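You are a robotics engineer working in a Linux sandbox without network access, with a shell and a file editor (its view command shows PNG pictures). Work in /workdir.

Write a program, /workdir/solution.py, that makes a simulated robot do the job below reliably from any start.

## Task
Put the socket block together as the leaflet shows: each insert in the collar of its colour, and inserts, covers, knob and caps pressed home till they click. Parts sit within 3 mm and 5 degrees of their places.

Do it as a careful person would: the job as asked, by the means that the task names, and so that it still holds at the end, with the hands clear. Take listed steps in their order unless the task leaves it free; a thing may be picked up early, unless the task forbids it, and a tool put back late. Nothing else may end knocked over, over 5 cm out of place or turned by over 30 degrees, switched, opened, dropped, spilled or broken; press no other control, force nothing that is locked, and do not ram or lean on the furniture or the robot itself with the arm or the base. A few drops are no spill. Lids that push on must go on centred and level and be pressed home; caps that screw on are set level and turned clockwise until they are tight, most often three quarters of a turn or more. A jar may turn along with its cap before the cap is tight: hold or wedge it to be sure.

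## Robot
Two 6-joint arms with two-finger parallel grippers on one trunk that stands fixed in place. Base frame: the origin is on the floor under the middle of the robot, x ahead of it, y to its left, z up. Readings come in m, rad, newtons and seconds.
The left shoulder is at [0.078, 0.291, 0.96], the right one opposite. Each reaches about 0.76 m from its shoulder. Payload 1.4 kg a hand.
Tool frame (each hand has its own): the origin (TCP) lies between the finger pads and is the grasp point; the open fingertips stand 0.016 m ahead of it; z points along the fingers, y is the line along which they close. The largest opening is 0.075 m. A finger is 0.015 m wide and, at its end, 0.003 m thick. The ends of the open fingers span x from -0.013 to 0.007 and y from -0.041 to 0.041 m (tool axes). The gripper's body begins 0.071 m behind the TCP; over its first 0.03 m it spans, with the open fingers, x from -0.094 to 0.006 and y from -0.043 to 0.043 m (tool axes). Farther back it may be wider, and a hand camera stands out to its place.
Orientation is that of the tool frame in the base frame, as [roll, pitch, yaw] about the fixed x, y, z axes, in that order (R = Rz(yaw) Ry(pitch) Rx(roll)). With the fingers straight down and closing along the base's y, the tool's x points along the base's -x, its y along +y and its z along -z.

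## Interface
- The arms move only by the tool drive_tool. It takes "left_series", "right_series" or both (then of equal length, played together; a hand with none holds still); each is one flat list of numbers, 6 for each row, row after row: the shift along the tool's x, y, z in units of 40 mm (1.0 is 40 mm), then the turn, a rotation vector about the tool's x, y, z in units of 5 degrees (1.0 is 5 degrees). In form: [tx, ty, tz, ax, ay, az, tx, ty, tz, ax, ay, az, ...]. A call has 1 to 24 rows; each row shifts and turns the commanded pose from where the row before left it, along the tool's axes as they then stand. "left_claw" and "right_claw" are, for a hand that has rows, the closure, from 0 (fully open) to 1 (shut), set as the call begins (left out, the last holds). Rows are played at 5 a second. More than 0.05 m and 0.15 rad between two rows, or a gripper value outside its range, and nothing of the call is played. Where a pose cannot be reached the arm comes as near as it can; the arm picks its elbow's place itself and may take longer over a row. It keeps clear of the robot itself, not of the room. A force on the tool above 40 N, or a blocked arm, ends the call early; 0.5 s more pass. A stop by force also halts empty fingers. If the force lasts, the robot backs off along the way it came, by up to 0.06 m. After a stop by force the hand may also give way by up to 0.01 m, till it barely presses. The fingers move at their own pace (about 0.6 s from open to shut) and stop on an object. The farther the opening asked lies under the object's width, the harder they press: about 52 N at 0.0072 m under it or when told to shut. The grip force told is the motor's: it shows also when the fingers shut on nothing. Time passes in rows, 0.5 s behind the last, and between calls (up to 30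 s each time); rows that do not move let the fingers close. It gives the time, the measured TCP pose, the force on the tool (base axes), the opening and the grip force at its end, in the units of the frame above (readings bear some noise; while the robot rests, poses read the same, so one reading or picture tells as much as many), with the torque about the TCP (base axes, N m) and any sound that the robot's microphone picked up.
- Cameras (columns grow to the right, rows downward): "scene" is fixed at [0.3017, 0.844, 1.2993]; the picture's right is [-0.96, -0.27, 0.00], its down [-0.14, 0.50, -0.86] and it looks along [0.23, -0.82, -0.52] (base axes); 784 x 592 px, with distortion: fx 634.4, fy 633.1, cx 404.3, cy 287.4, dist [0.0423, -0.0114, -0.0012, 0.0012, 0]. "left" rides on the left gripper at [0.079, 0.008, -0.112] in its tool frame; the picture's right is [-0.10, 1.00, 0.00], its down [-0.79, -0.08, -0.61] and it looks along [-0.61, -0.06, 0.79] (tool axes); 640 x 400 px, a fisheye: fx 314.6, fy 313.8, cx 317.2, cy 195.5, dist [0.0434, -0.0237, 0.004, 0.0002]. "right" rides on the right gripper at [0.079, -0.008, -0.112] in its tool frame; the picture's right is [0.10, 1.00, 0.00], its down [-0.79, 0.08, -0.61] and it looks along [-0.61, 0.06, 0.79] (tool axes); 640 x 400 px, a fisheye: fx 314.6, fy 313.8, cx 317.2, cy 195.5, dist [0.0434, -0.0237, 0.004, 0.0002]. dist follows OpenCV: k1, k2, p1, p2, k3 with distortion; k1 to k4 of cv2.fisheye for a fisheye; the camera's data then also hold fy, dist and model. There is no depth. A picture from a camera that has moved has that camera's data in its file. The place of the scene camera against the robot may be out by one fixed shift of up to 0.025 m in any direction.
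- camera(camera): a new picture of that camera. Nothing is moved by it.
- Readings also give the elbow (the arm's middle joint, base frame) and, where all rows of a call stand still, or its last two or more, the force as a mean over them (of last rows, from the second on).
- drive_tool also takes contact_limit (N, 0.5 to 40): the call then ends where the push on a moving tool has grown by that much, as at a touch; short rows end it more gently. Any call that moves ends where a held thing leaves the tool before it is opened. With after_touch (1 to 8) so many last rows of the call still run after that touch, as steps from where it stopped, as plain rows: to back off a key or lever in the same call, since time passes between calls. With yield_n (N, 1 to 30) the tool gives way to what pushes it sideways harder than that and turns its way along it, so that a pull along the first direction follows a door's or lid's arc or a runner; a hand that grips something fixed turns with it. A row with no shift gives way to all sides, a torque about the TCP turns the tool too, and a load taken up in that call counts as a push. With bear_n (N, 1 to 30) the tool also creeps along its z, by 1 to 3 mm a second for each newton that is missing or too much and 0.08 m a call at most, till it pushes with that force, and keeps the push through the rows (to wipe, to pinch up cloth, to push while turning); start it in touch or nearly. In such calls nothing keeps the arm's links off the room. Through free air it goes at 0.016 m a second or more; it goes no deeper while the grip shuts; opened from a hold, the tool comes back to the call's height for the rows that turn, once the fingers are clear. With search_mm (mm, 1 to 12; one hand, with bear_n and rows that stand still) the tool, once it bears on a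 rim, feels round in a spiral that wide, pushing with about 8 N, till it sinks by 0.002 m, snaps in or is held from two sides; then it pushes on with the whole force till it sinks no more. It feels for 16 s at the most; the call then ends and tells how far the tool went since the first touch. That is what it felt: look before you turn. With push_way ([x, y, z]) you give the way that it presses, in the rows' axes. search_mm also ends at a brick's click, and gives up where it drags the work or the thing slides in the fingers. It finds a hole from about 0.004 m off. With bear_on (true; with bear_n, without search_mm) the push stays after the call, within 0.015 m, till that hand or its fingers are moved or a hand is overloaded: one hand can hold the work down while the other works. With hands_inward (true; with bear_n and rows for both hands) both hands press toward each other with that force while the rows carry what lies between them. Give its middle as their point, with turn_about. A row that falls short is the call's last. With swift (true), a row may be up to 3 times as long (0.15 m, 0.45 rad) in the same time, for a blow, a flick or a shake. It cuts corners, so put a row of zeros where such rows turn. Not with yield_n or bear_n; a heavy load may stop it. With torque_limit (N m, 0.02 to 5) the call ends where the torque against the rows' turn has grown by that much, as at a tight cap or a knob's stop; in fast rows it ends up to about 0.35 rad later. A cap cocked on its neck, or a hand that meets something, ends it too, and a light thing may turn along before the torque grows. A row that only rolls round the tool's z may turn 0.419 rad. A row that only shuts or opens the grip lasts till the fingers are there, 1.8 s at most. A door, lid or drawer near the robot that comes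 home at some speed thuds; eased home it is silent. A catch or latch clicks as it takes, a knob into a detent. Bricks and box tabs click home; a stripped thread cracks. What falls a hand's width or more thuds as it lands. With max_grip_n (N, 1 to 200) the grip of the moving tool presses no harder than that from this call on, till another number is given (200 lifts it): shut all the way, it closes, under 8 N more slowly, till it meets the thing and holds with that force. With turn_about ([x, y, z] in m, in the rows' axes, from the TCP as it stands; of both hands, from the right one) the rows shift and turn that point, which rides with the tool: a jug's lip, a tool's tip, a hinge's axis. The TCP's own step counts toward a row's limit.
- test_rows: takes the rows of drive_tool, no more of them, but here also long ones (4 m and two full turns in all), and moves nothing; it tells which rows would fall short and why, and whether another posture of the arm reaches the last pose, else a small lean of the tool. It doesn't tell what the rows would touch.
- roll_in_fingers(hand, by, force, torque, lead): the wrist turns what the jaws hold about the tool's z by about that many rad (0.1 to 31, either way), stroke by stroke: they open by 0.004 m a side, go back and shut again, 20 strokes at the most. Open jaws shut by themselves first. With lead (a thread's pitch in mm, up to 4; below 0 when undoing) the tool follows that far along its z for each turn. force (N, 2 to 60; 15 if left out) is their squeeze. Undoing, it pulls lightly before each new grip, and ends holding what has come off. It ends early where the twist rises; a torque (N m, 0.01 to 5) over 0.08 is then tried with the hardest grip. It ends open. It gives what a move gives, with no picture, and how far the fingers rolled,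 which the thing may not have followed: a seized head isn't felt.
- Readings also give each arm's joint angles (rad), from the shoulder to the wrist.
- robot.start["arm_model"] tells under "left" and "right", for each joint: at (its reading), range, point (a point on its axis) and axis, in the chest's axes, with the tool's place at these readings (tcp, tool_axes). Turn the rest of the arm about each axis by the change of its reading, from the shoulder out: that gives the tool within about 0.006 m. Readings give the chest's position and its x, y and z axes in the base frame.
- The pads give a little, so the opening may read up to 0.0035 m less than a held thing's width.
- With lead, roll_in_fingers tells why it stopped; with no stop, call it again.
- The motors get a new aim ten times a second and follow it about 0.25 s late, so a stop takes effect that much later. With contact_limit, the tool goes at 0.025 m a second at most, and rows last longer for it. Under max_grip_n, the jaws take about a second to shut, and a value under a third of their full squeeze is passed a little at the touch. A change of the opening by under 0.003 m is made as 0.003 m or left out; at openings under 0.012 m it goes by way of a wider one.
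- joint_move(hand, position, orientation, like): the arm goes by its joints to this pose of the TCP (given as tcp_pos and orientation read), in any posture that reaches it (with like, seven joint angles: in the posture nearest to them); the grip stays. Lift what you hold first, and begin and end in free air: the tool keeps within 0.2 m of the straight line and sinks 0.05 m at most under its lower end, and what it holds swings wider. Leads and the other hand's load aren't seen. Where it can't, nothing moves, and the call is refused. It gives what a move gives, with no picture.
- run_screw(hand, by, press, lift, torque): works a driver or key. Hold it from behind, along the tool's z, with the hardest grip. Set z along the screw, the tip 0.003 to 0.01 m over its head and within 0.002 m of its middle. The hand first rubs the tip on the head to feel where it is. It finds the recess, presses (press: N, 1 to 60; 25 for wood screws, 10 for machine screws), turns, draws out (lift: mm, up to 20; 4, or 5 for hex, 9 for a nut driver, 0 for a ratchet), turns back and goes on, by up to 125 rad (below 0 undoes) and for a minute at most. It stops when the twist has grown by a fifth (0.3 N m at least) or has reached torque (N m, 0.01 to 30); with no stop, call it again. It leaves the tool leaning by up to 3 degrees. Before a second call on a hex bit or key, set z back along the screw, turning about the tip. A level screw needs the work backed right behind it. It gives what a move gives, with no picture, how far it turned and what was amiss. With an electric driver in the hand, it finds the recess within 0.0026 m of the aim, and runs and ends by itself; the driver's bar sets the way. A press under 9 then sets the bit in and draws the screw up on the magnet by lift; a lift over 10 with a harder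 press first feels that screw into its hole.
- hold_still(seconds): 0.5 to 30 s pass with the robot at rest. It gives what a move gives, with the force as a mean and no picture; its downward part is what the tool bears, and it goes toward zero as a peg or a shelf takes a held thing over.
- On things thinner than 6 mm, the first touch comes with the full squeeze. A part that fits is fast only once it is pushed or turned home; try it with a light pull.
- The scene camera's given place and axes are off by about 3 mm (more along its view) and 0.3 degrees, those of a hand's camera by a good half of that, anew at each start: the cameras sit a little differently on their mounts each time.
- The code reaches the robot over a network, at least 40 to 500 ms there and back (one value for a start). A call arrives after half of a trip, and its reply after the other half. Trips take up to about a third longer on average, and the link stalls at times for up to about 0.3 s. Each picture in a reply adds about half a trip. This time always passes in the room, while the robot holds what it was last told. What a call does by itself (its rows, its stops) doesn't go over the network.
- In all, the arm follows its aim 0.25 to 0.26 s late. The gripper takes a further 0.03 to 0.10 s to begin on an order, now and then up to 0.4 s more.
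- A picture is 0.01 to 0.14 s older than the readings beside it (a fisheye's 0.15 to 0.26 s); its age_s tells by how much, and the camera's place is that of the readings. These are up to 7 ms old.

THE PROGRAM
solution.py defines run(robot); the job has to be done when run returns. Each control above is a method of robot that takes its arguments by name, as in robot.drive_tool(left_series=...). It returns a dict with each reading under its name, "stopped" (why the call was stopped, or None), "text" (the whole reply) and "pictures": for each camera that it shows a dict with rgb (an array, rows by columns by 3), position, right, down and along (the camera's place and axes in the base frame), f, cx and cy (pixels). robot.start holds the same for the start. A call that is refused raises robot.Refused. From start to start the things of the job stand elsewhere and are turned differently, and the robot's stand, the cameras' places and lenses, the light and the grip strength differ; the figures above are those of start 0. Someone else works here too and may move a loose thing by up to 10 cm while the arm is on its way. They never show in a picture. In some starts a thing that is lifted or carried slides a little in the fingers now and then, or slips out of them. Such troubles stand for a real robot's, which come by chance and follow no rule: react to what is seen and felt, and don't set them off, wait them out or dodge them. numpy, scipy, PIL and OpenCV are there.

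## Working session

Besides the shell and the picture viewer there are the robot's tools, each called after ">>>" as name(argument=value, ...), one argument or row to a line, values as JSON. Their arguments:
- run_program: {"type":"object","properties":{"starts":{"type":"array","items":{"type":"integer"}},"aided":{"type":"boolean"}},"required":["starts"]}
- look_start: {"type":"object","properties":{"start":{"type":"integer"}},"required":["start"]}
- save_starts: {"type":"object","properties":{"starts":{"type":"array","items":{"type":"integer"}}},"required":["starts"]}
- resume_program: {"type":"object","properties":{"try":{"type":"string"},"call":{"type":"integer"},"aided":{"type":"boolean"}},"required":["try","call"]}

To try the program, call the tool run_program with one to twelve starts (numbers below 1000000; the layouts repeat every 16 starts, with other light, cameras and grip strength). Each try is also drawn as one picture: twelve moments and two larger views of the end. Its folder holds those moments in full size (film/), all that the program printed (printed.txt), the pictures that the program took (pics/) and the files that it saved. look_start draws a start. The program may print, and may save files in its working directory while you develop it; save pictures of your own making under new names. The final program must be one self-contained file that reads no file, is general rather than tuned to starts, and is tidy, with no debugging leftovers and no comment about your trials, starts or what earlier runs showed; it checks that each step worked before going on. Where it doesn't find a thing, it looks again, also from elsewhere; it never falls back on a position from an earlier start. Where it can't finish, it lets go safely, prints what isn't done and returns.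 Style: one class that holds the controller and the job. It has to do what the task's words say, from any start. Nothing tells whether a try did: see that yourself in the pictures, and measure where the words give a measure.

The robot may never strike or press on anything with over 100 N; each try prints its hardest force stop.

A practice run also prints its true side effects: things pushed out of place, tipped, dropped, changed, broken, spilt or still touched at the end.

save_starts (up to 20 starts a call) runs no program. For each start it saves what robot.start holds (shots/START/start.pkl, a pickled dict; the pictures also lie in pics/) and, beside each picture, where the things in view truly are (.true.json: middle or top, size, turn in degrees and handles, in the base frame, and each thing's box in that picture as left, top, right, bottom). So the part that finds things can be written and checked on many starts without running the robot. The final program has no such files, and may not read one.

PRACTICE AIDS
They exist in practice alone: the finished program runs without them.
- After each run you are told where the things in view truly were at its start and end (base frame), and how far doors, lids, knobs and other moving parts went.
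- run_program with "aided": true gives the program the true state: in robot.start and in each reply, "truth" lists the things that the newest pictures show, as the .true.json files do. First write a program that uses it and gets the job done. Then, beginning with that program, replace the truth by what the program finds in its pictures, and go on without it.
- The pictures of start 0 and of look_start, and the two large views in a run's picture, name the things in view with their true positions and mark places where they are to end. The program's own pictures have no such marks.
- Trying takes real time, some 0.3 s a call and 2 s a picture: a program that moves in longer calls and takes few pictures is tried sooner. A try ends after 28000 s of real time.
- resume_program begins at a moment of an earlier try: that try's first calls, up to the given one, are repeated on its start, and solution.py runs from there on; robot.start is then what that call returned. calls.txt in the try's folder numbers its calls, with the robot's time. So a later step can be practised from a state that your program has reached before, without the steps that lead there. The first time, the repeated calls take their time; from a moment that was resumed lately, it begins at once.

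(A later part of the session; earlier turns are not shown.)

```bash
cd /workdir && cat src/p6_job.py src/p7_work.py
```

```text
# ---------------------------------------------------------------- the controller and the job

class SocketBlockJob:
    """Finds the parts with the hand cameras and fits them one by one, steering by sight against the box."""

    def __init__(self, robot):
        self.robot = robot
        self.arms = []
        for name, side in zip(HANDS, (1, -1)):
            points = np.array(robot.start["arm_model"][name]["point"]) + robot.start["chest position"]
            root = pose(np.r_[points[0, :2], points[1, 2]])
            self.arms.append(Record(name=name, side=side, told_root=root, root=root, offset=np.zeros(6), sag=np.zeros(6),
                                    hold=None, load=np.zeros((0, 3))))
        self.clicks = 0
        self.note(robot.start)
        for arm in self.arms:
            arm.sent, arm.parked, arm.adrift = arm.read.copy(), False, True
            arm.mount = camera_mount(robot.start["pictures"][arm.name], arm.read_tool)[0]
        self.box, self.board = make_thing("box", box_pieces(), 3), make_thing("board", board_pieces(), 6)
        self.parts = make_parts()

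    # ------------------------------------------------------------ moving

    def note(self, reply):
        """Takes over the readings of a reply."""
        self.reply = reply
        self.clicks += "snap" in reply["text"]
        for arm in self.arms:
            turn = Rotation.from_euler("xyz", reply[arm.name + "_orientation"]).as_matrix()
            arm.read_tool = pose(reply[arm.name + "_tcp_pos"], turn)
            arm.read = solve_joints(arm.told_root, arm.read_tool)[0]
            arm.q = arm.read + arm.offset
            arm.tool = chain(arm.root, arm.q)[0]
            arm.opening = reply[arm.name + "_grip_width"]
            arm.force = np.array(reply[arm.name + "_contact_force"])

    def play(self, arm, path, opening=None, pace=1.0, rest=0, free=True, **options):
        """Commands the joints along a path. Tells whether it was played to its end."""
        joints = [arm.sent]
        for q in path:
            start, goal = joints[-1], q - arm.offset
            for count in itertools.count(max(1, int(np.abs(goal - start).max() / (0.14 * pace)))):
                steps = np.linspace(start, goal, count + 1)
                tools = chain(arm.root, steps)[0]
                if (np.array([gap(a, b) for a, b in zip(tools, tools[1:])]) < pace * np.array([0.045, 0.14])).all():
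                    break
            joints += list(steps[1:])
        joints += joints[-1:] * rest
        tools = chain(arm.root, np.array(joints))[0]
        rows = [np.r_[step[:3, 3] / 0.04, rotvec(step) / (5 * DEG)] for step in map(np.matmul, map(inv, tools), tools[1:])]
        if opening is not None:
            options[arm.name + "_claw"] = float(np.clip(1 - opening / FULL_OPENING, 0, 1))
        for first in range(0, len(rows), 24):
            series = {arm.name + "_series": np.ravel(rows[first:first + 24]).tolist()}
            self.note(self.robot.drive_tool(**series, **options))
            arm.sent = joints[min(first + 24, len(rows))]
            if self.reply["stopped"] or arm.name + " hand out of reach" in self.reply["text"]:
                arm.sent, arm.adrift = arm.read.copy(), True
                return False
        if free:
            arm.sent = arm.read + np.clip(arm.sent - arm.read, -2.5 * DEG, 2.5 * DEG)
        return True

    def retake(self, arm):
        """After a stop the robot's command is not known exactly: sets it outright, in free air."""
        if arm.adrift:
            goal = solve_joints(arm.told_root, moved(arm.read_tool, 0.01 * EZ))[0]
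            tool = chain(arm.told_root, goal)[0]
            try:
                self.note(self.robot.joint_move(hand=arm.name, position=tool[:3, 3].tolist(),
                                                orientation=Rotation.from_matrix(tool[:3, :3]).as_euler("xyz").tolist()))
                arm.sent, arm.adrift = goal, False
            except self.robot.Refused:
                log('retake refused')  #D
                pass

    def outline(self, arm, opening=None):
        """Points on the hand and on what it holds, in the tool's frame."""
        return np.vstack([hand_points(max(arm.opening, opening or 0)), arm.load])

    def route(self, arm, goal, opening=None):
        """Joint waypoints to the goal: up clear of the parts, across, and down."""
        points = self.outline(arm, opening)
        crates = own_body(arm.side) + ([] if self.box.pose is None else [crate(self.box.pose, (0, 0, 0.05), (0.16, 0.055, 0.05))])
        ends = chain(arm.root, np.array([arm.q, goal]))[0]
        if gap(*ends)[0] < 0.025 and gap(*ends)[1] < 12 * DEG:
            return [goal]
        home = solve_joints(arm.root, pose((0.38, 0.24 * arm.side, 0.95), hand_turn(0, 10)))[0]
        best = None
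        for extra, via in itertools.product((0, 0.02, 0.04, 0.07, 0.11), ([], [home])):
            lifts = np.maximum(TRAVEL_FLOOR + 0.003 + extra - carry(ends, points)[..., 2].min(-1), 0)
            up, down = (solve_joints(arm.root, np.array([moved(end, EZ * lift * k) for k in (0.5, 1)]))[0]
                        for end, lift in zip(ends, lifts))
            cross = [up[1]] + via + [down[1]]
            steps = np.vstack([np.linspace(a, b, 14) for a, b in zip(cross, cross[1:])])
            room = clearance(carry(chain(arm.root, steps)[0], points), crates, TRAVEL_FLOOR).min()
            cost = extra + 0.09 * len(via) - 20 * min(room, 0)
            if best is None or cost < best[0]:
                best = cost, (list(up) if lifts[0] else []) + via + (list(down[::-1]) if lifts[1] else []) + [goal]
        return best[1]

    def park(self, arm):
        if not arm.parked:
            goal = solve_joints(arm.root, pose((0.27, 0.45 * arm.side, 0.97), hand_turn(25 * arm.side, 5)))[0]
            arm.parked = self.play(arm, self.route(arm, goal))

    def travel(self, arm, tool, opening=None):
        """Takes the tool to a pose in free air, with the other arm out of the way."""
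        for other in self.arms:
            if other is not arm:
                self.park(other)
        arm.parked = False
        self.retake(arm)
        return self.play(arm, self.route(arm, solve_joints(arm.root, tool)[0], opening), opening, rest=1)

    def look(self, arm):
        picture = self.robot.camera(camera=arm.name)["pictures"][arm.name]
        return make_view(picture, arm.tool @ arm.mount, placed(hand_screens(arm.opening), arm.tool))

    def land(self, arm, tool, up=EZ, free=True):
        """Comes down to a pose with every joint under way, so that the friction of each can be allowed for."""
        goal = solve_joints(arm.root, tool)[0]
        turns = np.array(list(itertools.product((-3, -1.5, 0, 1.5, 3), repeat=3)))
        starts = np.array([moved(tool, 0.014 * up) @ pose(PAD, rot(turn * DEG)) @ pose(-PAD) for turn in turns])
        runs = solve_joints(arm.root, starts)[0] - goal
        run = runs[np.argmax(np.minimum(np.abs(runs) / (2 * DRAG), 1)[:, :5].sum(1) - 0.05 * np.abs(turns).sum(1))]
        drag = np.sign(run) * DRAG
        path = [run + drag] * 2 + [share * run - drag for share in (1, 0.7, 0.4, 0.15, 0)]
        self.play(arm, goal + arm.sag + np.array(path), free=False)
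        if free:
            arm.sag = np.clip(arm.sag + goal - arm.q - 0.65 * np.clip(goal - arm.q, -2 * DRAG, 2 * DRAG), -4 * DRAG, 4 * DRAG)
        return ((tool - arm.tool) @ np.r_[PAD, 1])[:3]

    def bearing(self, arm, tool, force, point):
        """The joint commands that make the soft arm, held at this pose, push with a force through a point."""
        q = solve_joints(arm.root, tool)[0]
        return q + arm.sag + jacobian(arm.root, q, point)[:3].T @ force / STIFFNESS

    def ease(self, arm, goal, rows, **options):
        """Takes the joint commands evenly to a goal, whatever the hand is up against."""
        return self.play(arm, np.linspace(arm.sent + arm.offset, goal, rows + 1)[1:], free=False, **options)

    def rise(self, arm, shift):
        """Takes the push off the hand and draws it straight away."""
        tools = np.array([moved(arm.tool, share * shift) for share in (0, 0.2, 0.45, 0.7, 1)])
        path = solve_joints(arm.root, tools)[0]
        lead = np.clip(3 * (path[-1] - path[0]) / 4, -DRAG, DRAG)
        self.play(arm, path + arm.sag + lead, rest=1)
        self.retake(arm)

    # ------------------------------------------------------------ planning

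    def crates(self, skip=None):
        out = [crate(self.board.pose, (0, 0, BOARD_THICK / 2), (0.25, 0.14, BOARD_THICK / 2))]
        out += [crate(self.box.pose, np.array(middle) * MM, np.array(half) * MM)
                for middle, half in (((0, 0, 23.5), (145, 44, 23.5)), ((0, 0, 4), (160, 52, 4)))]
        for part in self.parts:
            if part.done and part is not skip:
                proud = part.shape.points[part.shape.points[:, 2] + part.seat[2, 3] > COLLAR_TOP * MM]
                half = np.r_[proud.max(0)[:2], part.press[0] / 2]
                out.append(crate(self.box.pose @ part.seat, half[2] * EZ, half))
            elif part.pose is not None and part is not skip:
                out.append(crate(part.pose, part.shape.middle, part.shape.half))
        return out

    def staging_poses(self, part):
        """Ways to lay a part on bare, level spots, where it can be taken anew."""
        spots = np.array([[x, y, TABLE_TOP] for x in np.arange(0.27, 0.56, 0.015) for y in np.arange(-0.4, 0.41, 0.015)])
        beyond = (np.abs(carry(inv(self.board.pose), spots)[:, :2]) - (0.25, 0.14)).max(1)
        spots[beyond < 0, 2] += BOARD_THICK
        others = self.crates(part)[1:]
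        room = np.min([np.abs(beyond)] + [outside(spots + 0.012 * EZ, other) for other in others], axis=0)
        room -= np.linalg.norm(part.shape.half[:2])
        chosen = []
        for wish in ((0.4, 0), (0.36, 0.12), (0.36, -0.12), (0.45, 0.2), (0.45, -0.2), (0.42, -0.32)):
            k = np.argmax(np.minimum(room, 0.035) - 0.12 * np.linalg.norm(spots[:, :2] - wish, axis=1))
            if room[k] > 0.006 and k not in chosen:
                chosen.append(k)
        round_part = len(part.turns) > 4
        return [resting(part.shape, spin(EZ, yaw) @ rest, spots[k]) for k in chosen for rest in part.rests
                for yaw in range(0, 1 if round_part and rest[2, 2] ** 2 > 0.5 else 180, 30)]

    def plan(self, part):
        """The first carry of the best way to a seat, be it straight there or by laying the part down between grips."""
        crates = self.crates(part)
        seats = [seat for seat in part.seats if not any(other.done and np.allclose(other.seat, seat) for other in self.parts)]
        goals = [self.box.pose @ seat for seat in seats]
        take, take_turn = grip_costs(self.arms, part, [part.pose], crates, 0.014)
        shallow = [goal @ pose((0, 0, part.joint.entry - part.joint.depth)) for goal in goals]
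        costs, turns = grip_costs(self.arms, part, shallow, crates, 0.005, part.grips.fitting)
        if (take + costs).min() > 2.0:
            stages = self.staging_poses(part)
            put, put_turn = grip_costs(self.arms, part, stages, crates, 0.014)
            ahead = costs
            for _ in range(3):
                ahead = np.vstack([costs, put + (put + ahead.min(0)).min(1, keepdims=True) + 1.0])
            goals, costs, turns = goals + stages, ahead, np.vstack([turns, put_turn])
        k, way = np.unravel_index((take + costs).argmin(), costs.shape)
        log('plan', part.name, round(take[0, way], 2), round(costs[k, way], 2), 'stage' if k >= len(seats) else 'seat')  #D
        if np.isinf(take[0, way] + costs[k, way]):
            raise RuntimeError("no grip takes it to its place")
        arm, g = divmod(way, len(part.grips.tool))
        first, last = part.turns[take_turn[0, way]], part.turns[turns[k, way]]
        return Record(arm=self.arms[arm], take=first @ part.grips.tool[g], width=part.grips.width[g],
                      renamed=first @ inv(last), goal=goals[k], seat=seats[k] if k < len(seats) else None)

    # ------------------------------------------------------------ taking and laying down

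    def see_part(self, arm, part, spread):
        view = self.look(arm)
        part.pose, score = best_fit(view, part, scatter(view, part.pose, 24, spread))
        show(self, view, (part.shape, part.pose, ())); log('   see part', round(score, 2), part.pose[:3, 3] * 1000)  #D

    def see_held(self, arm, part, view, spread):
        """Finds how the part sits in the fingers, which fix it along their closing line only."""
        axes = np.kron(np.eye(2), arm.tool[:3, :3])
        tie = axes @ ties(np.array([6, 0.15, 6]) * MM, np.array([0.25, 8, 0.25]) * DEG) @ axes.T
        guesses = [arm.tool @ pose((x, 0, z)) @ arm.hold for x in (0, -spread, spread) for z in (0, -spread, spread)]
        seen, score = best_fit(view, part, guesses, tie, reaches=(8, 6, 4, 3))
        log('   see held', round(score, 2), ((inv(arm.tool) @ seen - arm.hold) @ np.r_[part.shape.middle, 1])[:3] * 1000, np.degrees(rotvec(inv(arm.tool) @ seen @ inv(arm.hold))))  #D
        arm.hold = inv(arm.tool) @ seen
        arm.load = carry(arm.hold, part.shape.points)

    def see_box(self, arm, view, spread, part=None):
        screens = placed(part.shape.solids, arm.tool @ arm.hold, MM) if part else []
        seen, score = best_fit(view, self.box, scatter(view, self.box.pose, 12 if spread > 1 else 3, spread), screens=screens)
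        log('   see box', round(score, 2), (seen - self.box.pose)[:3, 3] * 1000, np.degrees(rotvec(seen @ inv(self.box.pose))))  #D
        self.box.pose = seen
        show(self, view, (self.box.shape, seen, screens), *([(part.shape, arm.tool @ arm.hold, ())] if part else []))  #D

    def pick(self, part, step):
        arm = step.arm
        opening = min(step.width + 0.02, FULL_OPENING)
        tool = part.pose @ step.take
        self.travel(arm, moved(tool, 0.04 * way_up(tool)), opening)
        self.see_part(arm, part, 2.0)
        tool = part.pose @ step.take
        self.land(arm, moved(tool, 0.018 * way_up(tool)))
        self.see_part(arm, part, 0.4)
        tool = part.pose @ step.take
        for slack in (1, 1.2, 1.4, 1.7, 2, 2.5):
            miss = self.land(arm, tool, way_up(tool))
            log('   land', miss * 1000)  #D
            if np.linalg.norm(miss / [2, 2, 1.2]) < slack * MM:
                break
        self.play(arm, [], opening=0, rest=4)
        log('   closed', arm.opening * 1000, step.width * 1000)  #D
        if abs(arm.opening + MM - step.width) > 3 * MM:
            raise RuntimeError("the fingers missed it")
        arm.hold, part.pose = inv(step.take) @ step.renamed, None
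        self.rise(arm, 0.045 * EZ)
        view = self.look(arm)
        self.see_held(arm, part, view, 3 * MM)
        show(self, view, (part.shape, arm.tool @ arm.hold, ()))  #D

    def release(self, arm, spare):
        self.ease(arm, arm.q + arm.sag, 2)
        self.play(arm, [], opening=arm.opening + spare, rest=3)
        arm.hold, arm.load = None, np.zeros((0, 3))
        self.rise(arm, 0.035 * way_up(arm.tool))

    def lay_down(self, part, step):
        arm = step.arm
        tool = step.goal @ inv(arm.hold)
        self.travel(arm, moved(tool, 0.025 * EZ))
        for depth in np.arange(0, 0.021, 0.004):
            if self.land(arm, moved(tool, -depth * EZ), free=False)[2] < -4 * MM:
                break
        part.pose = arm.tool @ arm.hold
        self.release(arm, 0.016)
        self.see_part(arm, part, 1.5)

    # ------------------------------------------------------------ fitting

    def work_in(self, arm, part, seat, side):
        """Dips one corner in, slides it against the rim, levels the part and lets it sink. Tells how deep it got."""
        joint, signs = part.joint, np.array([side, 1])
        mouth = self.box.pose @ seat @ pose((0, 0, joint.entry))
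        corner, back = np.r_[signs * joint.lip, 0], np.r_[-signs * joint.offset, 0]
        tilt = np.array([-joint.slope[1], side * joint.slope[0], -side * joint.yaw])

        def tool_at(tilts, shift):
            return mouth @ pose(corner + shift, rot(tilt * tilts)) @ pose(-corner) @ inv(arm.hold)

        def push(tilts, shift, down, aside, rows):
            force = mouth[:3, :3] @ (-aside * unit(back) - down * EZ)
            self.ease(arm, self.bearing(arm, tool_at(tilts, shift), force, mouth[:3, 3]), rows)
            tell()  #D

        def tell():  #D
            p = inv(mouth) @ arm.tool @ arm.hold; log('      at', (carry(p, corner[None])[0] - corner) * 1000, p[:3, 3] * 1000, np.degrees(rotvec(p)), arm.force)  #D
        dip = -3 * MM * EZ
        self.land(arm, tool_at(1, back + dip), mouth[:3, 2], free=False)
        tell()  #D
        push(1, back + dip, 2.5, 0, 2)
        push(1, dip, 3, 2.5, 4)
        push(np.array([1, 0, 0]), dip, 3.5, 2, 3)
        push(0, dip, 4, 2, 3)
        push(0, -joint.depth * EZ, 2, 0, 3)
        return -(inv(mouth) @ arm.tool @ arm.hold)[2, 3]

    def fit_in(self, part, step):
        arm, joint = step.arm, part.joint

        def above(height):
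            return self.box.pose @ step.seat @ pose((0, 0, joint.entry + height)) @ inv(arm.hold)

        self.travel(arm, above(0.03))
        self.see_box(arm, self.look(arm), 2.0, part)
        for side in (1, -1) * 3:
            self.land(arm, above(0.016))
            view = self.look(arm)
            self.see_held(arm, part, view, 2 * MM)
            self.see_box(arm, view, 0.4, part)
            depth = self.work_in(arm, part, step.seat, side)
            log('   depth', round(depth * 1000, 1))  #D
            self.see_box(arm, self.look(arm), 0.4, part); log('   seen at', (inv(self.box.pose @ step.seat) @ arm.tool @ arm.hold)[:3, 3] * 1000)  #D
            if depth > 0.65 * joint.depth:
                part.seat = step.seat
                return self.release(arm, 0.007)
            self.rise(arm, 0.025 * EZ)
        raise RuntimeError("it would not go in")

    def press_home(self, part):
        """Pushes with the fingertips, harder and harder, till the part clicks."""
        height, opening = part.press
        crates = self.crates(part)
        ways = np.array([part.seat @ pose((0, 0, height + 3 * MM), hand_turn(heading, lean)) @ pose(-TIP)
                         for heading in (0, 90, 180, 270) for lean in range(10, 56, 5)])
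        costs = np.array([hand_costs(arm, self.box.pose @ ways, opening, crates) + 0.3 * arm.parked for arm in self.arms])
        a, k = np.unravel_index(costs.argmin(), costs.shape)
        arm = self.arms[a]
        log('   press', arm.name, k, round(costs.min(), 2))  #D
        self.travel(arm, moved(self.box.pose @ ways[k], 0.03 * EZ), opening)
        self.see_box(arm, self.look(arm), 1.5)
        up, clicks = self.box.pose[:3, 2], self.clicks
        tool = self.box.pose @ ways[k]
        self.land(arm, moved(tool, 0.004 * up))
        for depth in (0.002, 0.005):
            self.land(arm, moved(tool, -depth * up), free=False)
        def tell(): log('      tip', carry(inv(self.box.pose @ part.seat) @ arm.tool, TIP[None])[0] * 1000 - [0, 0, height * 1000], arm.force, self.clicks)  #D
        tell()  #D
        touch = self.bearing(arm, tool, -4 * up, carry(tool, TIP[None])[0])
        self.ease(arm, touch, 2)
        tell()  #D
        for force in (10, 14, 18, 22, 27, 33):
            push = self.bearing(arm, tool, -force * up, carry(tool, TIP[None])[0])
            self.play(arm, [touch + share * (push - touch) for share in (0.3, 0.6, 0.85, 1, 1, 1, 0.6, 0.3, 0)], free=False)
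            log('   force', force); tell()  #D
            if self.clicks > clicks:
                break
        self.ease(arm, arm.q + arm.sag, 2)
        self.rise(arm, 0.035 * EZ)
        return self.clicks > clicks
```

```bash
cd /workdir && cat src/dev_base.py src/dev_exp.py src/dev_collect.py; cat sv.py t12.py t18.py t24.py tools_truth.py off.py ed.py lg.sh
```

```text
import pickle
np.set_printoptions(precision=1, suppress=True, linewidth=200, floatmode='fixed')
LOG = open('dev.log', 'w')
def log(*a): print(*a, file=LOG, flush=True)
class Spy:
    """Wraps the robot: keeps every picture with the readings and truth beside it."""
    def __init__(s, robot):
        s.r = robot; s.start = robot.start; s.Refused = robot.Refused; s.last = robot.start; s.shots = []; s.tag = ''; s.n = 0; s.truth = {}
        s.keep(robot.start)
    def keep(s, r):
        for t in r.get('truth', []):
            s.truth[t['name'] + (str(t['centre']) if 'cap' in t['name'] else '')] = t
    def drive_tool(s, **k):
        s.n += 1; r = s.last = s.r.drive_tool(**k)
        s.tell(r); return r
    def joint_move(s, **k):
        s.n += 1; r = s.last = s.r.joint_move(**k); s.tell(r); return r
    def tell(s, r):
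        extra = [l for l in r['text'].split('\n') if not l.startswith(('left_', 'right_', 't:', 'chest', 'left joints', 'right joints', 'stops so far'))]
        if extra or r['stopped']: log('   call', s.n, [e[:70] for e in extra])
    def camera(s, camera):
        s.n += 1; r = s.r.camera(camera=camera); s.keep(r); p = dict(r['pictures'][camera]); s.now = r.get('truth')
        p['rgb'] = cv2.imencode('.png', p['rgb'])[1]
        s.shots.append(dict(n=s.n, tag=s.tag, hand=camera, pic=p, read={k: v for k, v in s.last.items() if k.startswith(camera + '_') or k == 't'}, truth=r.get('truth')))
        return r
    def __getattr__(s, k):
        s.n += 1
        return getattr(s.r, k)
    def save(s):
        pickle.dump(({k: v for k, v in s.start.items() if k != 'pictures'}, s.shots), open('shots.pkl', 'wb'))

def checkpoint(r, J, name, **more):
    log('CHECKPOINT', name, r.n)
    pickle.dump(({k: v for k, v in vars(J).items() if k not in ('robot', 'reply')}, more), open(f'cp_{r.n}.pkl', 'wb'))
def restore(robot, path):
    r = Spy(robot); J = SocketBlockJob.__new__(SocketBlockJob); state, more = pickle.load(open(path, 'rb')); vars(J).update(state); J.robot = r
    r.n = int(path.split('_')[-1][:-4])
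    if 'left_tcp_pos' in robot.start: J.note(robot.start)
    return r, J, Record(**more)
def show(J,v,*items):
    k=2; im=cv2.resize(v.rgb[:,:,::-1],None,fx=k,fy=k,interpolation=cv2.INTER_CUBIC)
    for shape,p,screens in items:
        h,i,_=showing_edges(v,shape,p[None],screens)
        for u in pixels(v,carry(p,shape.at[i])): cv2.circle(im,(int((u[0]+.5)*k*4-2),int((u[1]+.5)*k*4-2)),3,(0,255,0),-1,cv2.LINE_AA,2)
    cv2.imwrite(f'v{J.robot.n:03d}.jpg',im[:640]); log('   pic',J.robot.n)
    J.robot.shots[-1].setdefault('extra',[]).append(dict(cam=pose(v.eye,v.axes),poses=[it[1] for it in items],tool=[a.tool for a in J.arms]))
TN={'frame':'cover frame','knob':'timer knob','cap':'blanking cap'}
def setup(robot):
    r=Spy(robot); J=SocketBlockJob(r); T=list(r.truth.values())
    def tp(t,h): return pose(np.array(t['centre'])-[0,0,h/2],rot(EZ*t['yaw']*DEG))
    J.box.pose=tp(r.truth['wall box'],.051); J.board.pose=tp(r.truth['brown parts board'],.023)
    for p in J.parts:
        t=[t for t in T if t['name']==TN.get(p.name,p.name)]
        if t: T.remove(t[0]); p.pose=tp(t[0],t[0]['size'][2])
    return r,J
def add_to_box(J,part):
    part.done=True; J.box=make_thing('box',J.box.pieces+shifted(part.pieces,part.seat[:3,3]),3,**{}) if 0 else Record(**{**vars(make_thing('box',J.box.pieces+shifted(part.pieces,part.seat[:3,3]),3)),'pose':J.box.pose})
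def do_part(r,J,part):
    r.tag=part.name
    for k in range(4):
        step=J.plan(part); log('   arm',step.arm.name,'width',step.width,'lean',np.degrees(np.arccos(-(part.pose@step.take)[2,2])))
        J.pick(part,step)
        if step.seat is None: J.lay_down(part,step); continue
        J.fit_in(part,step)
        ok=J.press_home(part) if part.name!='frame' else True
        log('DONE',part.name,ok); add_to_box(J,part); checkpoint(r,J,part.name); return
def refresh(J):
    new=make_parts(); bp=J.box.pose; J.box=make_thing('box',box_pieces(),3); J.box.pose=bp
    for a,b in zip(J.parts,new):
        b.pose=a.pose
        if a.done: b.seat=min(b.seats,key=lambda s:gap(s,a.seat)[0]); add_to_box(J,b)
    J.parts=new
SURVEY=[(0.28,0.06,0.97,-15,15),(0.36,0.03,0.97,-30,15),(0.44,0.24,0.93,-45,15),(0.48,0.42,0.93,-75,15),(0.36,0.36,0.93,-90,-15),(0.32,0.30,0.97,5,15)]
def run(robot):
    r=Spy(robot); J=SocketBlockJob(r); rng=np.random.default_rng(int(robot.start['left_tcp_pos'][0]*1e4))
    r.mounts=[a.mount for a in J.arms]; pickle.dump((r.mounts,{h:robot.start['pictures'][h] for h in HANDS}),open('mounts.pkl','wb'))
    tb=r.truth['wall box']; J.box.pose=pose(np.array(tb['centre'])-[0,0,0.025],rot(EZ*tb['yaw']*DEG))
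    for arm in J.arms:
        for x,y,z,hd,ln in SURVEY:
            r.tag='survey'; J.travel(arm,pose((x,y*arm.side,z),hand_turn(hd*arm.side,ln))); J.look(arm)
    done=set()
    for arm in J.arms[::-1]:
        things={k:t for k,t in r.truth.items() if any(w in k for w in('insert','cover','knob','cap'))}
        crates=own_body(arm.side)+[crate(J.box.pose,(0,0,.025),(.16,.052,.035))]+[crate(pose(t['centre'],rot(EZ*t['yaw']*DEG)),(0,0,0),np.array(t['size'])/2+.004) for t in things.values()]
        def ok(T,m=0.018): return solve_joints(arm.root,T)[1]>0.012 and clearance(carry(T,hand_points(.075)),crates,0.752)>m
        for k,t in things.items():
            if k in done or (arm.side<0 and t['centre'][1]>0): continue
            for i in range(400):
                T=pose(t['centre'],hand_turn(rng.uniform(-130,130),rng.uniform(-20,45))); T=moved(T,EZ*(t['size'][2]/2+0.045)+rng.normal(0,.004,3))
                if ok(T): r.tag=k; J.travel(arm,T); J.look(arm); done.add(k); break
        for sx in (0.071*rng.integers(-1,2),-0.129*arm.side):
            for ln in range(int(rng.integers(10,35)),55,3):
                T=pose(carry(J.box.pose,np.array([[sx,0,0.10]]))[0],hand_turn(tb['yaw']+90,ln))
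                if ok(T,0.005): r.tag='box'; J.travel(arm,T); J.look(arm); break
    r.save()
"""Offline access to the survey runs."""
from off import *
def survey_run(n):
    run=glob.glob(f'/workdir/runs/02[34]_start{n}')[0]; st,S=load(run); mounts,first=pickle.load(open(run+'/mounts.pkl','rb'))
    arms={h:Record(name=h,root=[s for s in S if s.hand==h][0].root,mount=m,offset=np.zeros(6),side=sd) for h,m,sd in zip(HANDS,mounts,(1,-1))}
    from tools_truth import truth
    return arms,S,truth(n%16)
def tpose(t,h): return pose(np.array(t['centre'])-[0,0,h/2],rot(EZ*t['yaw']*DEG))
def cal_views(n,tags=('survey',)):
    arms,S,T=survey_run(n); A,B=pickle.load(open(f'v/cal{n}.pkl','rb')); V=[]
    for s in S:
        if tags and s.tag not in tags: continue
        root,off=A[HANDS.index(s.hand)]; Tl=chain(root,s.q+off)[0]; v=make_view(s.pic,Tl@arms[s.hand].mount,placed(hand_screens(s.opening),Tl)); v.tag=s.tag; v.hand=s.hand; v.truth=s.truth; V.append(v)
    return V,B,T
from sv import *
from scipy.optimize import least_squares
def calib(O,g,tiltmean,ts):
    H=[[o for o in O if o.hand==h] for h in HANDS]
    Q=[np.array([o.q for o in o2]) for o2 in H]; M=[np.array([o.m for o in o2]) for o2 in H]; R0=[pose(o2[0].root) for o2 in H]
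    def unpack(x): return [(R0[a]@pose(x[12*a+6:12*a+9],rot(x[12*a+9:12*a+12])),x[12*a:12*a+6]) for a in (0,1)],pose(x[24:27],rot(x[27:30])@g[:3,:3])
    def res(x):
        A,B=unpack(x); r=[]
        for a,(root,off) in enumerate(A):
            T=chain(root,Q[a]+off)[0]; p=T@M[a]
            r+=[((p[:,:3,3]-B[:3,3])/(1.5*MM)).ravel(),(Rotation.from_matrix(p[:,:3,:3]@B[:3,:3].T).as_rotvec()/(.3*DEG)).ravel(),
                off/(np.array([.6,.7,.8,2.5,1.5,2.5])*DEG),(T-chain(R0[a],Q[a])[0])[:,:3,3].mean(0)/(4*MM),(x[12*a+9:12*a+12]-[0,tiltmean*DEG,0])/(np.array([.4,ts,.2])*DEG)]
        return np.concatenate(r+[[(carry(B,np.array([[0,-.02,0]]))[0,2]-.752)/MM,B[2,0]/(.3*DEG)]])
    return unpack(least_squares(res,np.r_[np.zeros(24),g[:3,3],0,0,0],loss='soft_l1').x)
for tm,ts in((0,1),(-1.2,.4)):
  E=[];B_=[]
  for n in range(16,32):
    g,obs=pickle.load(open(f'v/obs{n}.pkl','rb'))
    O=[o for o in obs if o.sc>.55 and o.c>150 and o.tag=='survey']; A,B=calib(O,g,tm,ts)
    e=[np.r_[((p:=chain(A[HANDS.index(o.hand)][0],o.q+A[HANDS.index(o.hand)][1])[0]@o.m)[:3,3]-B[:3,3])/MM,rotvec(p@inv(B))/DEG] for o in obs if o.tag!='survey' and o.sc>.62 and o.c>300]
    E+=e; B_.append(np.r_[(B-g)[:3,3]*1000,np.degrees(rotvec(B@inv(g)))])
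    pickle.dump((A,B),open(f'v/cal{n}.pkl','wb'))
  print(tm,'close res',1.48*np.median(np.abs(E),0),np.mean(E,0),'box',np.mean(B_,0),np.std(B_,0))
print(np.array(B_).round(1))
from sv import *
TN={'frame':'cover frame','knob':'timer knob','cap':'blanking cap'}
BOX=make_thing('box',box_pieces(),3); BD=make_thing('b',board_pieces(),6,turns=[np.eye(4)]); ims=[]
def tilt(p): return np.degrees(np.arccos(np.clip(p[2,2],-1,1)))
for n in map(int,sys.argv[1:]):
    V,B,T=cal_views(n); parts=make_parts(); scr=placed(BOX.shape.solids[:2],B,3*MM); t0=time.time()
    surf=FIELD+BOARD_THICK*EZ; M=overhead(V,surf,scr); (c,yaw),=likely_places(M,BD.shape,1)
    g=tpose([t for t in T if t['name']=='brown parts board'][0],.023); print(n,'board',((FIELD[c]-g[:3,3])*1000).round(),round(yaw-np.degrees(rotvec(g)[2]))%180,round(time.time()-t0,1))
    on=(np.abs(carry(inv(g),FIELD)[...,:2])<(.25,.14)).all(-1); floor=FIELD+BOARD_THICK*on[...,None]*EZ; surf=floor+.014*EZ
    M=overhead(V,surf,scr)
    for p in [parts[3]]+parts[:3]+parts[4:-1]:
        C=likely_places(M,p.shape,2 if p.name=='frame' else 6); o=[]; t0=time.time()
        for c,yaw in C:
            G=np.array([resting(p.shape,spin(EZ,yaw+a)@r,floor[c]+(p.name=='frame')*.01*EZ) for r in p.rests for a in range(0,1 if p.name=='frame' or len(p.turns)>4 and r[2,2]**2>.5 else 180,30)])
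            f=recognise(V,p,G,scr)
            if f is None: continue
            m=carry(f.pose,p.shape.middle[None])[0]; t=min(T,key=lambda t:np.linalg.norm(m-t['centre'])); d=np.linalg.norm(m-t['centre'])
            s=f"{f.score:.2f}/{f.gain:.0f}"
            if d<.02 and t['name']==TN.get(p.name,p.name): s=f"**{s} d{d*1000:.0f} t{tilt(f.pose):.0f}:{t['tilt']}"+(f" y{(np.degrees(np.arctan2(f.pose[1,0],f.pose[0,0]))-t['yaw']+90)%180-90:.0f}" if len(p.turns)<4 else '')+'**'
            elif d<.03: s+=t['name'][:2]+t['name'][-3:]
            o.append((f.score,s))
        if p.name=='frame': M=overhead(V,surf,scr+placed(p.shape.solids,tpose([t for t in T if t['name']=='cover frame'][0],.007),4*MM))
        print('  ',p.name,' '.join(s for _,s in sorted(o)[::-1][:4]),f'({time.time()-t0:.0f}s)')
from sv import *
BOX=make_thing('box',box_pieces(),3); ims=[]; parts=make_parts(); out={}
for n in range(16,32):
    V,B,T=cal_views(n); scr=placed(BOX.shape.solids[:2],B,3*MM)
    g=tpose([t for t in T if t['name']=='brown parts board'][0],.023); scr+=placed(parts[3].shape.solids,tpose([t for t in T if t['name']=='cover frame'][0],.007),4*MM)
    on=(np.abs(carry(inv(g),FIELD)[...,:2])<(.25,.14)).all(-1); floor=FIELD+BOARD_THICK*on[...,None]*EZ; surf=floor+.014*EZ
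    M=overhead(V,surf,scr); im=(255*M[...,[DARK]*3]).astype(np.uint8).copy(); print(n,end=' ')
    for p,nm in((parts[0],'socket insert'),(parts[-1],'blanking cap'),(parts[4],'socket cover'),(parts[6],'timer cover')):
        C=likely_places(M,p.shape,20)
        for t in [t for t in T if t['name']==nm]:
            d=np.array([np.linalg.norm(surf[c][:2]-t['centre'][:2]) for c,y in C]); k=np.flatnonzero(d<.025); print(f"{nm[:2]}{nm[-3:]} {k[0] if len(k) else '-'}",end=' ')
        if p is parts[0]:
            for c,y in C[:6]: cv2.circle(im,(int(c[1]),int(c[0])),9,(0,0,255))
    print(); ims.append(im)
cv2.imwrite('v/s.png',sheet(ims[:8],8))
import json,glob
def truth(s):
    out={}
    for c in ('scene','left','right'):
        for t in json.load(open(f'shots/{s}/pics/000_{c}.true.json'))['things']:
            key=(t['name'],tuple(t['centre']))
            out[key]=t
    return list(out.values())
from core import *
import pickle,sys,time
np.set_printoptions(precision=2,suppress=True,linewidth=200)
def load(run):
    st,sh=pickle.load(open(run+'/shots.pkl','rb'))
    roots={}
    for n in HANDS:
        p=np.array(st['arm_model'][n]['point'])+st['chest position']; roots[n]=pose(np.r_[p[0,:2],p[1,2]])
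    out=[]
    for s in sh:
        h=s['hand']; p=dict(s['pic']); p['rgb']=cv2.imdecode(p['rgb'],1); r=s['read']
        T=pose(r[h+'_tcp_pos'],Rotation.from_euler('xyz',r[h+'_orientation']).as_matrix())
        out.append(Record(hand=h,pic=p,tool=T,q=solve_joints(roots[h],T)[0],root=roots[h],cam=camera_pose(p),opening=r[h+'_grip_width'],tag=s['tag'],truth=s['truth'],read=r,n=s['n'],extra=s.get('extra')))
    return st,out
def view_of(s,off=np.zeros(6)):
    T=chain(s.root,s.q+off)[0]
    return make_view(s.pic,T@inv(s.tool)@s.cam,placed(hand_screens(s.opening),T))
def draw(view,shape,p,im,col=(0,255,0),k=1,screens=()):
    h,i,_=showing_edges(view,shape,p[None],screens)
    for u in pixels(view,carry(p,shape.at[i])): cv2.circle(im,(int((u[0]+.5)*k*4-2),int((u[1]+.5)*k*4-2)),3,col,-1,cv2.LINE_AA,2)
def big(view,k=1): return cv2.resize(view.rgb[:,:,::-1],None,fx=k,fy=k,interpolation=cv2.INTER_CUBIC)
from devlib import sheet
def shot(S,n):
    s=[s for s in S if s.n==n][0]; e=s.extra[-1]; T=e['tool'][HANDS.index(s.hand)]
    return make_view(s.pic,e['cam'],placed(hand_screens(s.opening),T)),e['poses'],T
def zoom(v,shape,p,size=500,g=.6,dots=True,fill=.6):
    u=pixels(v,carry(p,shape.points)); c=(u.min(0)+u.max(0))/2; r=(u.max(0)-u.min(0)).max()*fill; k=size/(2*r)
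    M=np.array([[k,0,size/2-k*c[0]],[0,k,size/2-k*c[1]]]); im=cv2.warpAffine(v.rgb[:,:,::-1],M,(size,size),flags=cv2.INTER_CUBIC); im=(255*(im/255.)**g).astype(np.uint8)
    if dots:
        h,i,_=showing_edges(v,shape,p[None])
        for a in pixels(v,carry(p,shape.at[i])): cv2.circle(im,tuple(((M@np.r_[a,1])*4).astype(int).tolist()),4,(0,255,0),-1,cv2.LINE_AA,2)
    return im
def sub(f,*pairs):
    f='/workdir/src/'+f; s=open(f).read()
    for a,b in zip(pairs[::2],pairs[1::2]):
        assert a in s,(f,a); s=s.replace(a,b)
    open(f,'w').write(s)
def between(f,start,end,new):
    f='/workdir/src/'+f; s=open(f).read(); i=s.index(start); j=s.index(end,i) if end else len(s)
    open(f,'w').write(s[:i]+new+s[j:])
#!/bin/bash
# compact log: lg.sh run [grep -v pattern]
d=$(ls -d /workdir/runs/$1* | tail -1)
grep -v "   pic${2:+\\|$2}" $d/dev.log | cut -c1-${3:-120} | sed 's/\[ */[/g; s/\([^ ]\)  */\1 /g'
```

```bash
cd /workdir && cat core.py | head -20; cat devlib.py | head -30; python3 t24.py
```

```text
import glob,os
exec(''.join(open(f).read() for f in sorted(glob.glob('/workdir/src/p[0-5]*.py'))))
import numpy as np, cv2, pickle, time
from scipy.spatial.transform import Rotation as Rot
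def rpy2R(o): return Rot.from_euler('xyz', o).as_matrix()
def Rz(a): return Rot.from_rotvec([0,0,a]).as_matrix()
def Ry(a): return Rot.from_rotvec([0,a,0]).as_matrix()
def Rx(a): return Rot.from_rotvec([a,0,0]).as_matrix()
LOG=open('dev.log','a')
DOWN=np.diag([-1.,1,-1])
def toolR(yaw,tilt,roll=0): return Rz(np.radians(yaw))@Ry(-np.radians(tilt))@DOWN@Rz(np.radians(roll))
class Dev:
    def __init__(s,robot):
        s.r=robot; s.last=robot.start; s.log=[]
        s.cmd={h:(np.array(s.last[h+'_tcp_pos']),rpy2R(s.last[h+'_orientation'])) for h in('left','right')}
    def meas(s,h): return np.array(s.last[h+'_tcp_pos']),rpy2R(s.last[h+'_orientation'])
    def go(s,h,p,R,step=0.03,astep=0.12,still=1,**kw):
        p0,R0=s.cmd[h]; p=np.array(p,float)
        rv=Rot.from_matrix(R0.T@R).as_rotvec()
        n=max(1,int(np.ceil(max(np.linalg.norm(p-p0)/step,np.linalg.norm(rv)/astep))))
        rows=[];Rc=R0
        for i in range(n):
            rows.append(np.r_[Rc.T@(p-p0)/n/0.04,np.degrees(rv/n)/5]); Rc=Rc@Rot.from_rotvec(rv/n).as_matrix()
        rows+=[np.zeros(6)]*still
        for i in range(0,len(rows),24):
            s.last=s.r.drive_tool(**{h+'_series':[float(x) for x in np.ravel(rows[i:i+24])]},**kw)
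        s.cmd[h]=(p,R)
        pm,Rm=s.meas(h)
        print(file=LOG,*(h,'t',s.last['t'],'err mm',np.round(1000*(pm-p),1),'deg',np.round(np.degrees(Rot.from_matrix(Rm@R.T).as_rotvec()),1),'F',s.last[h+'_contact_force'],s.last['stopped'],list(s.last['pictures'])),flush=True)
        return s.last
    def pic(s,c,tag=''):
        r=s.r.camera(camera=c); s.log.append((tag,c,r)); return r
16 soert 13 blcap 0 blcap 5 sover 1 tiver 2 
17 soert 14 blcap 15 blcap 4 sover 2 tiver 1 
18 soert - blcap 14 blcap 4 sover 2 tiver 1 
19 soert 6 blcap 3 blcap 2 sover 1 tiver 2 
20 soert - blcap 17 blcap 9 sover 2 tiver 1 
21 soert 0 blcap 1 blcap 0 sover 2 tiver 0 
22 soert 14 blcap 14 blcap 2 sover 2 tiver 1 
23 soert 5 blcap 0 blcap 1 sover 2 tiver 1 
24 soert 0 blcap 0 blcap 1 sover 2 tiver 1 
25 soert 7 blcap 1 blcap 0 sover 1 tiver 2 
26 soert 1 blcap 0 blcap 1 sover 2 tiver 1 
27 soert 6 blcap 1 blcap 0 sover 2 tiver 0 
28 soert - blcap 3 blcap 8 sover 4 tiver 3 
29 soert 18 blcap 2 blcap 0 sover 1 tiver 2 
30 soert 1 blcap 1 blcap 0 sover 2 tiver 0 
31 soert - blcap 11 blcap 0 sover 6 tiver 0 
```

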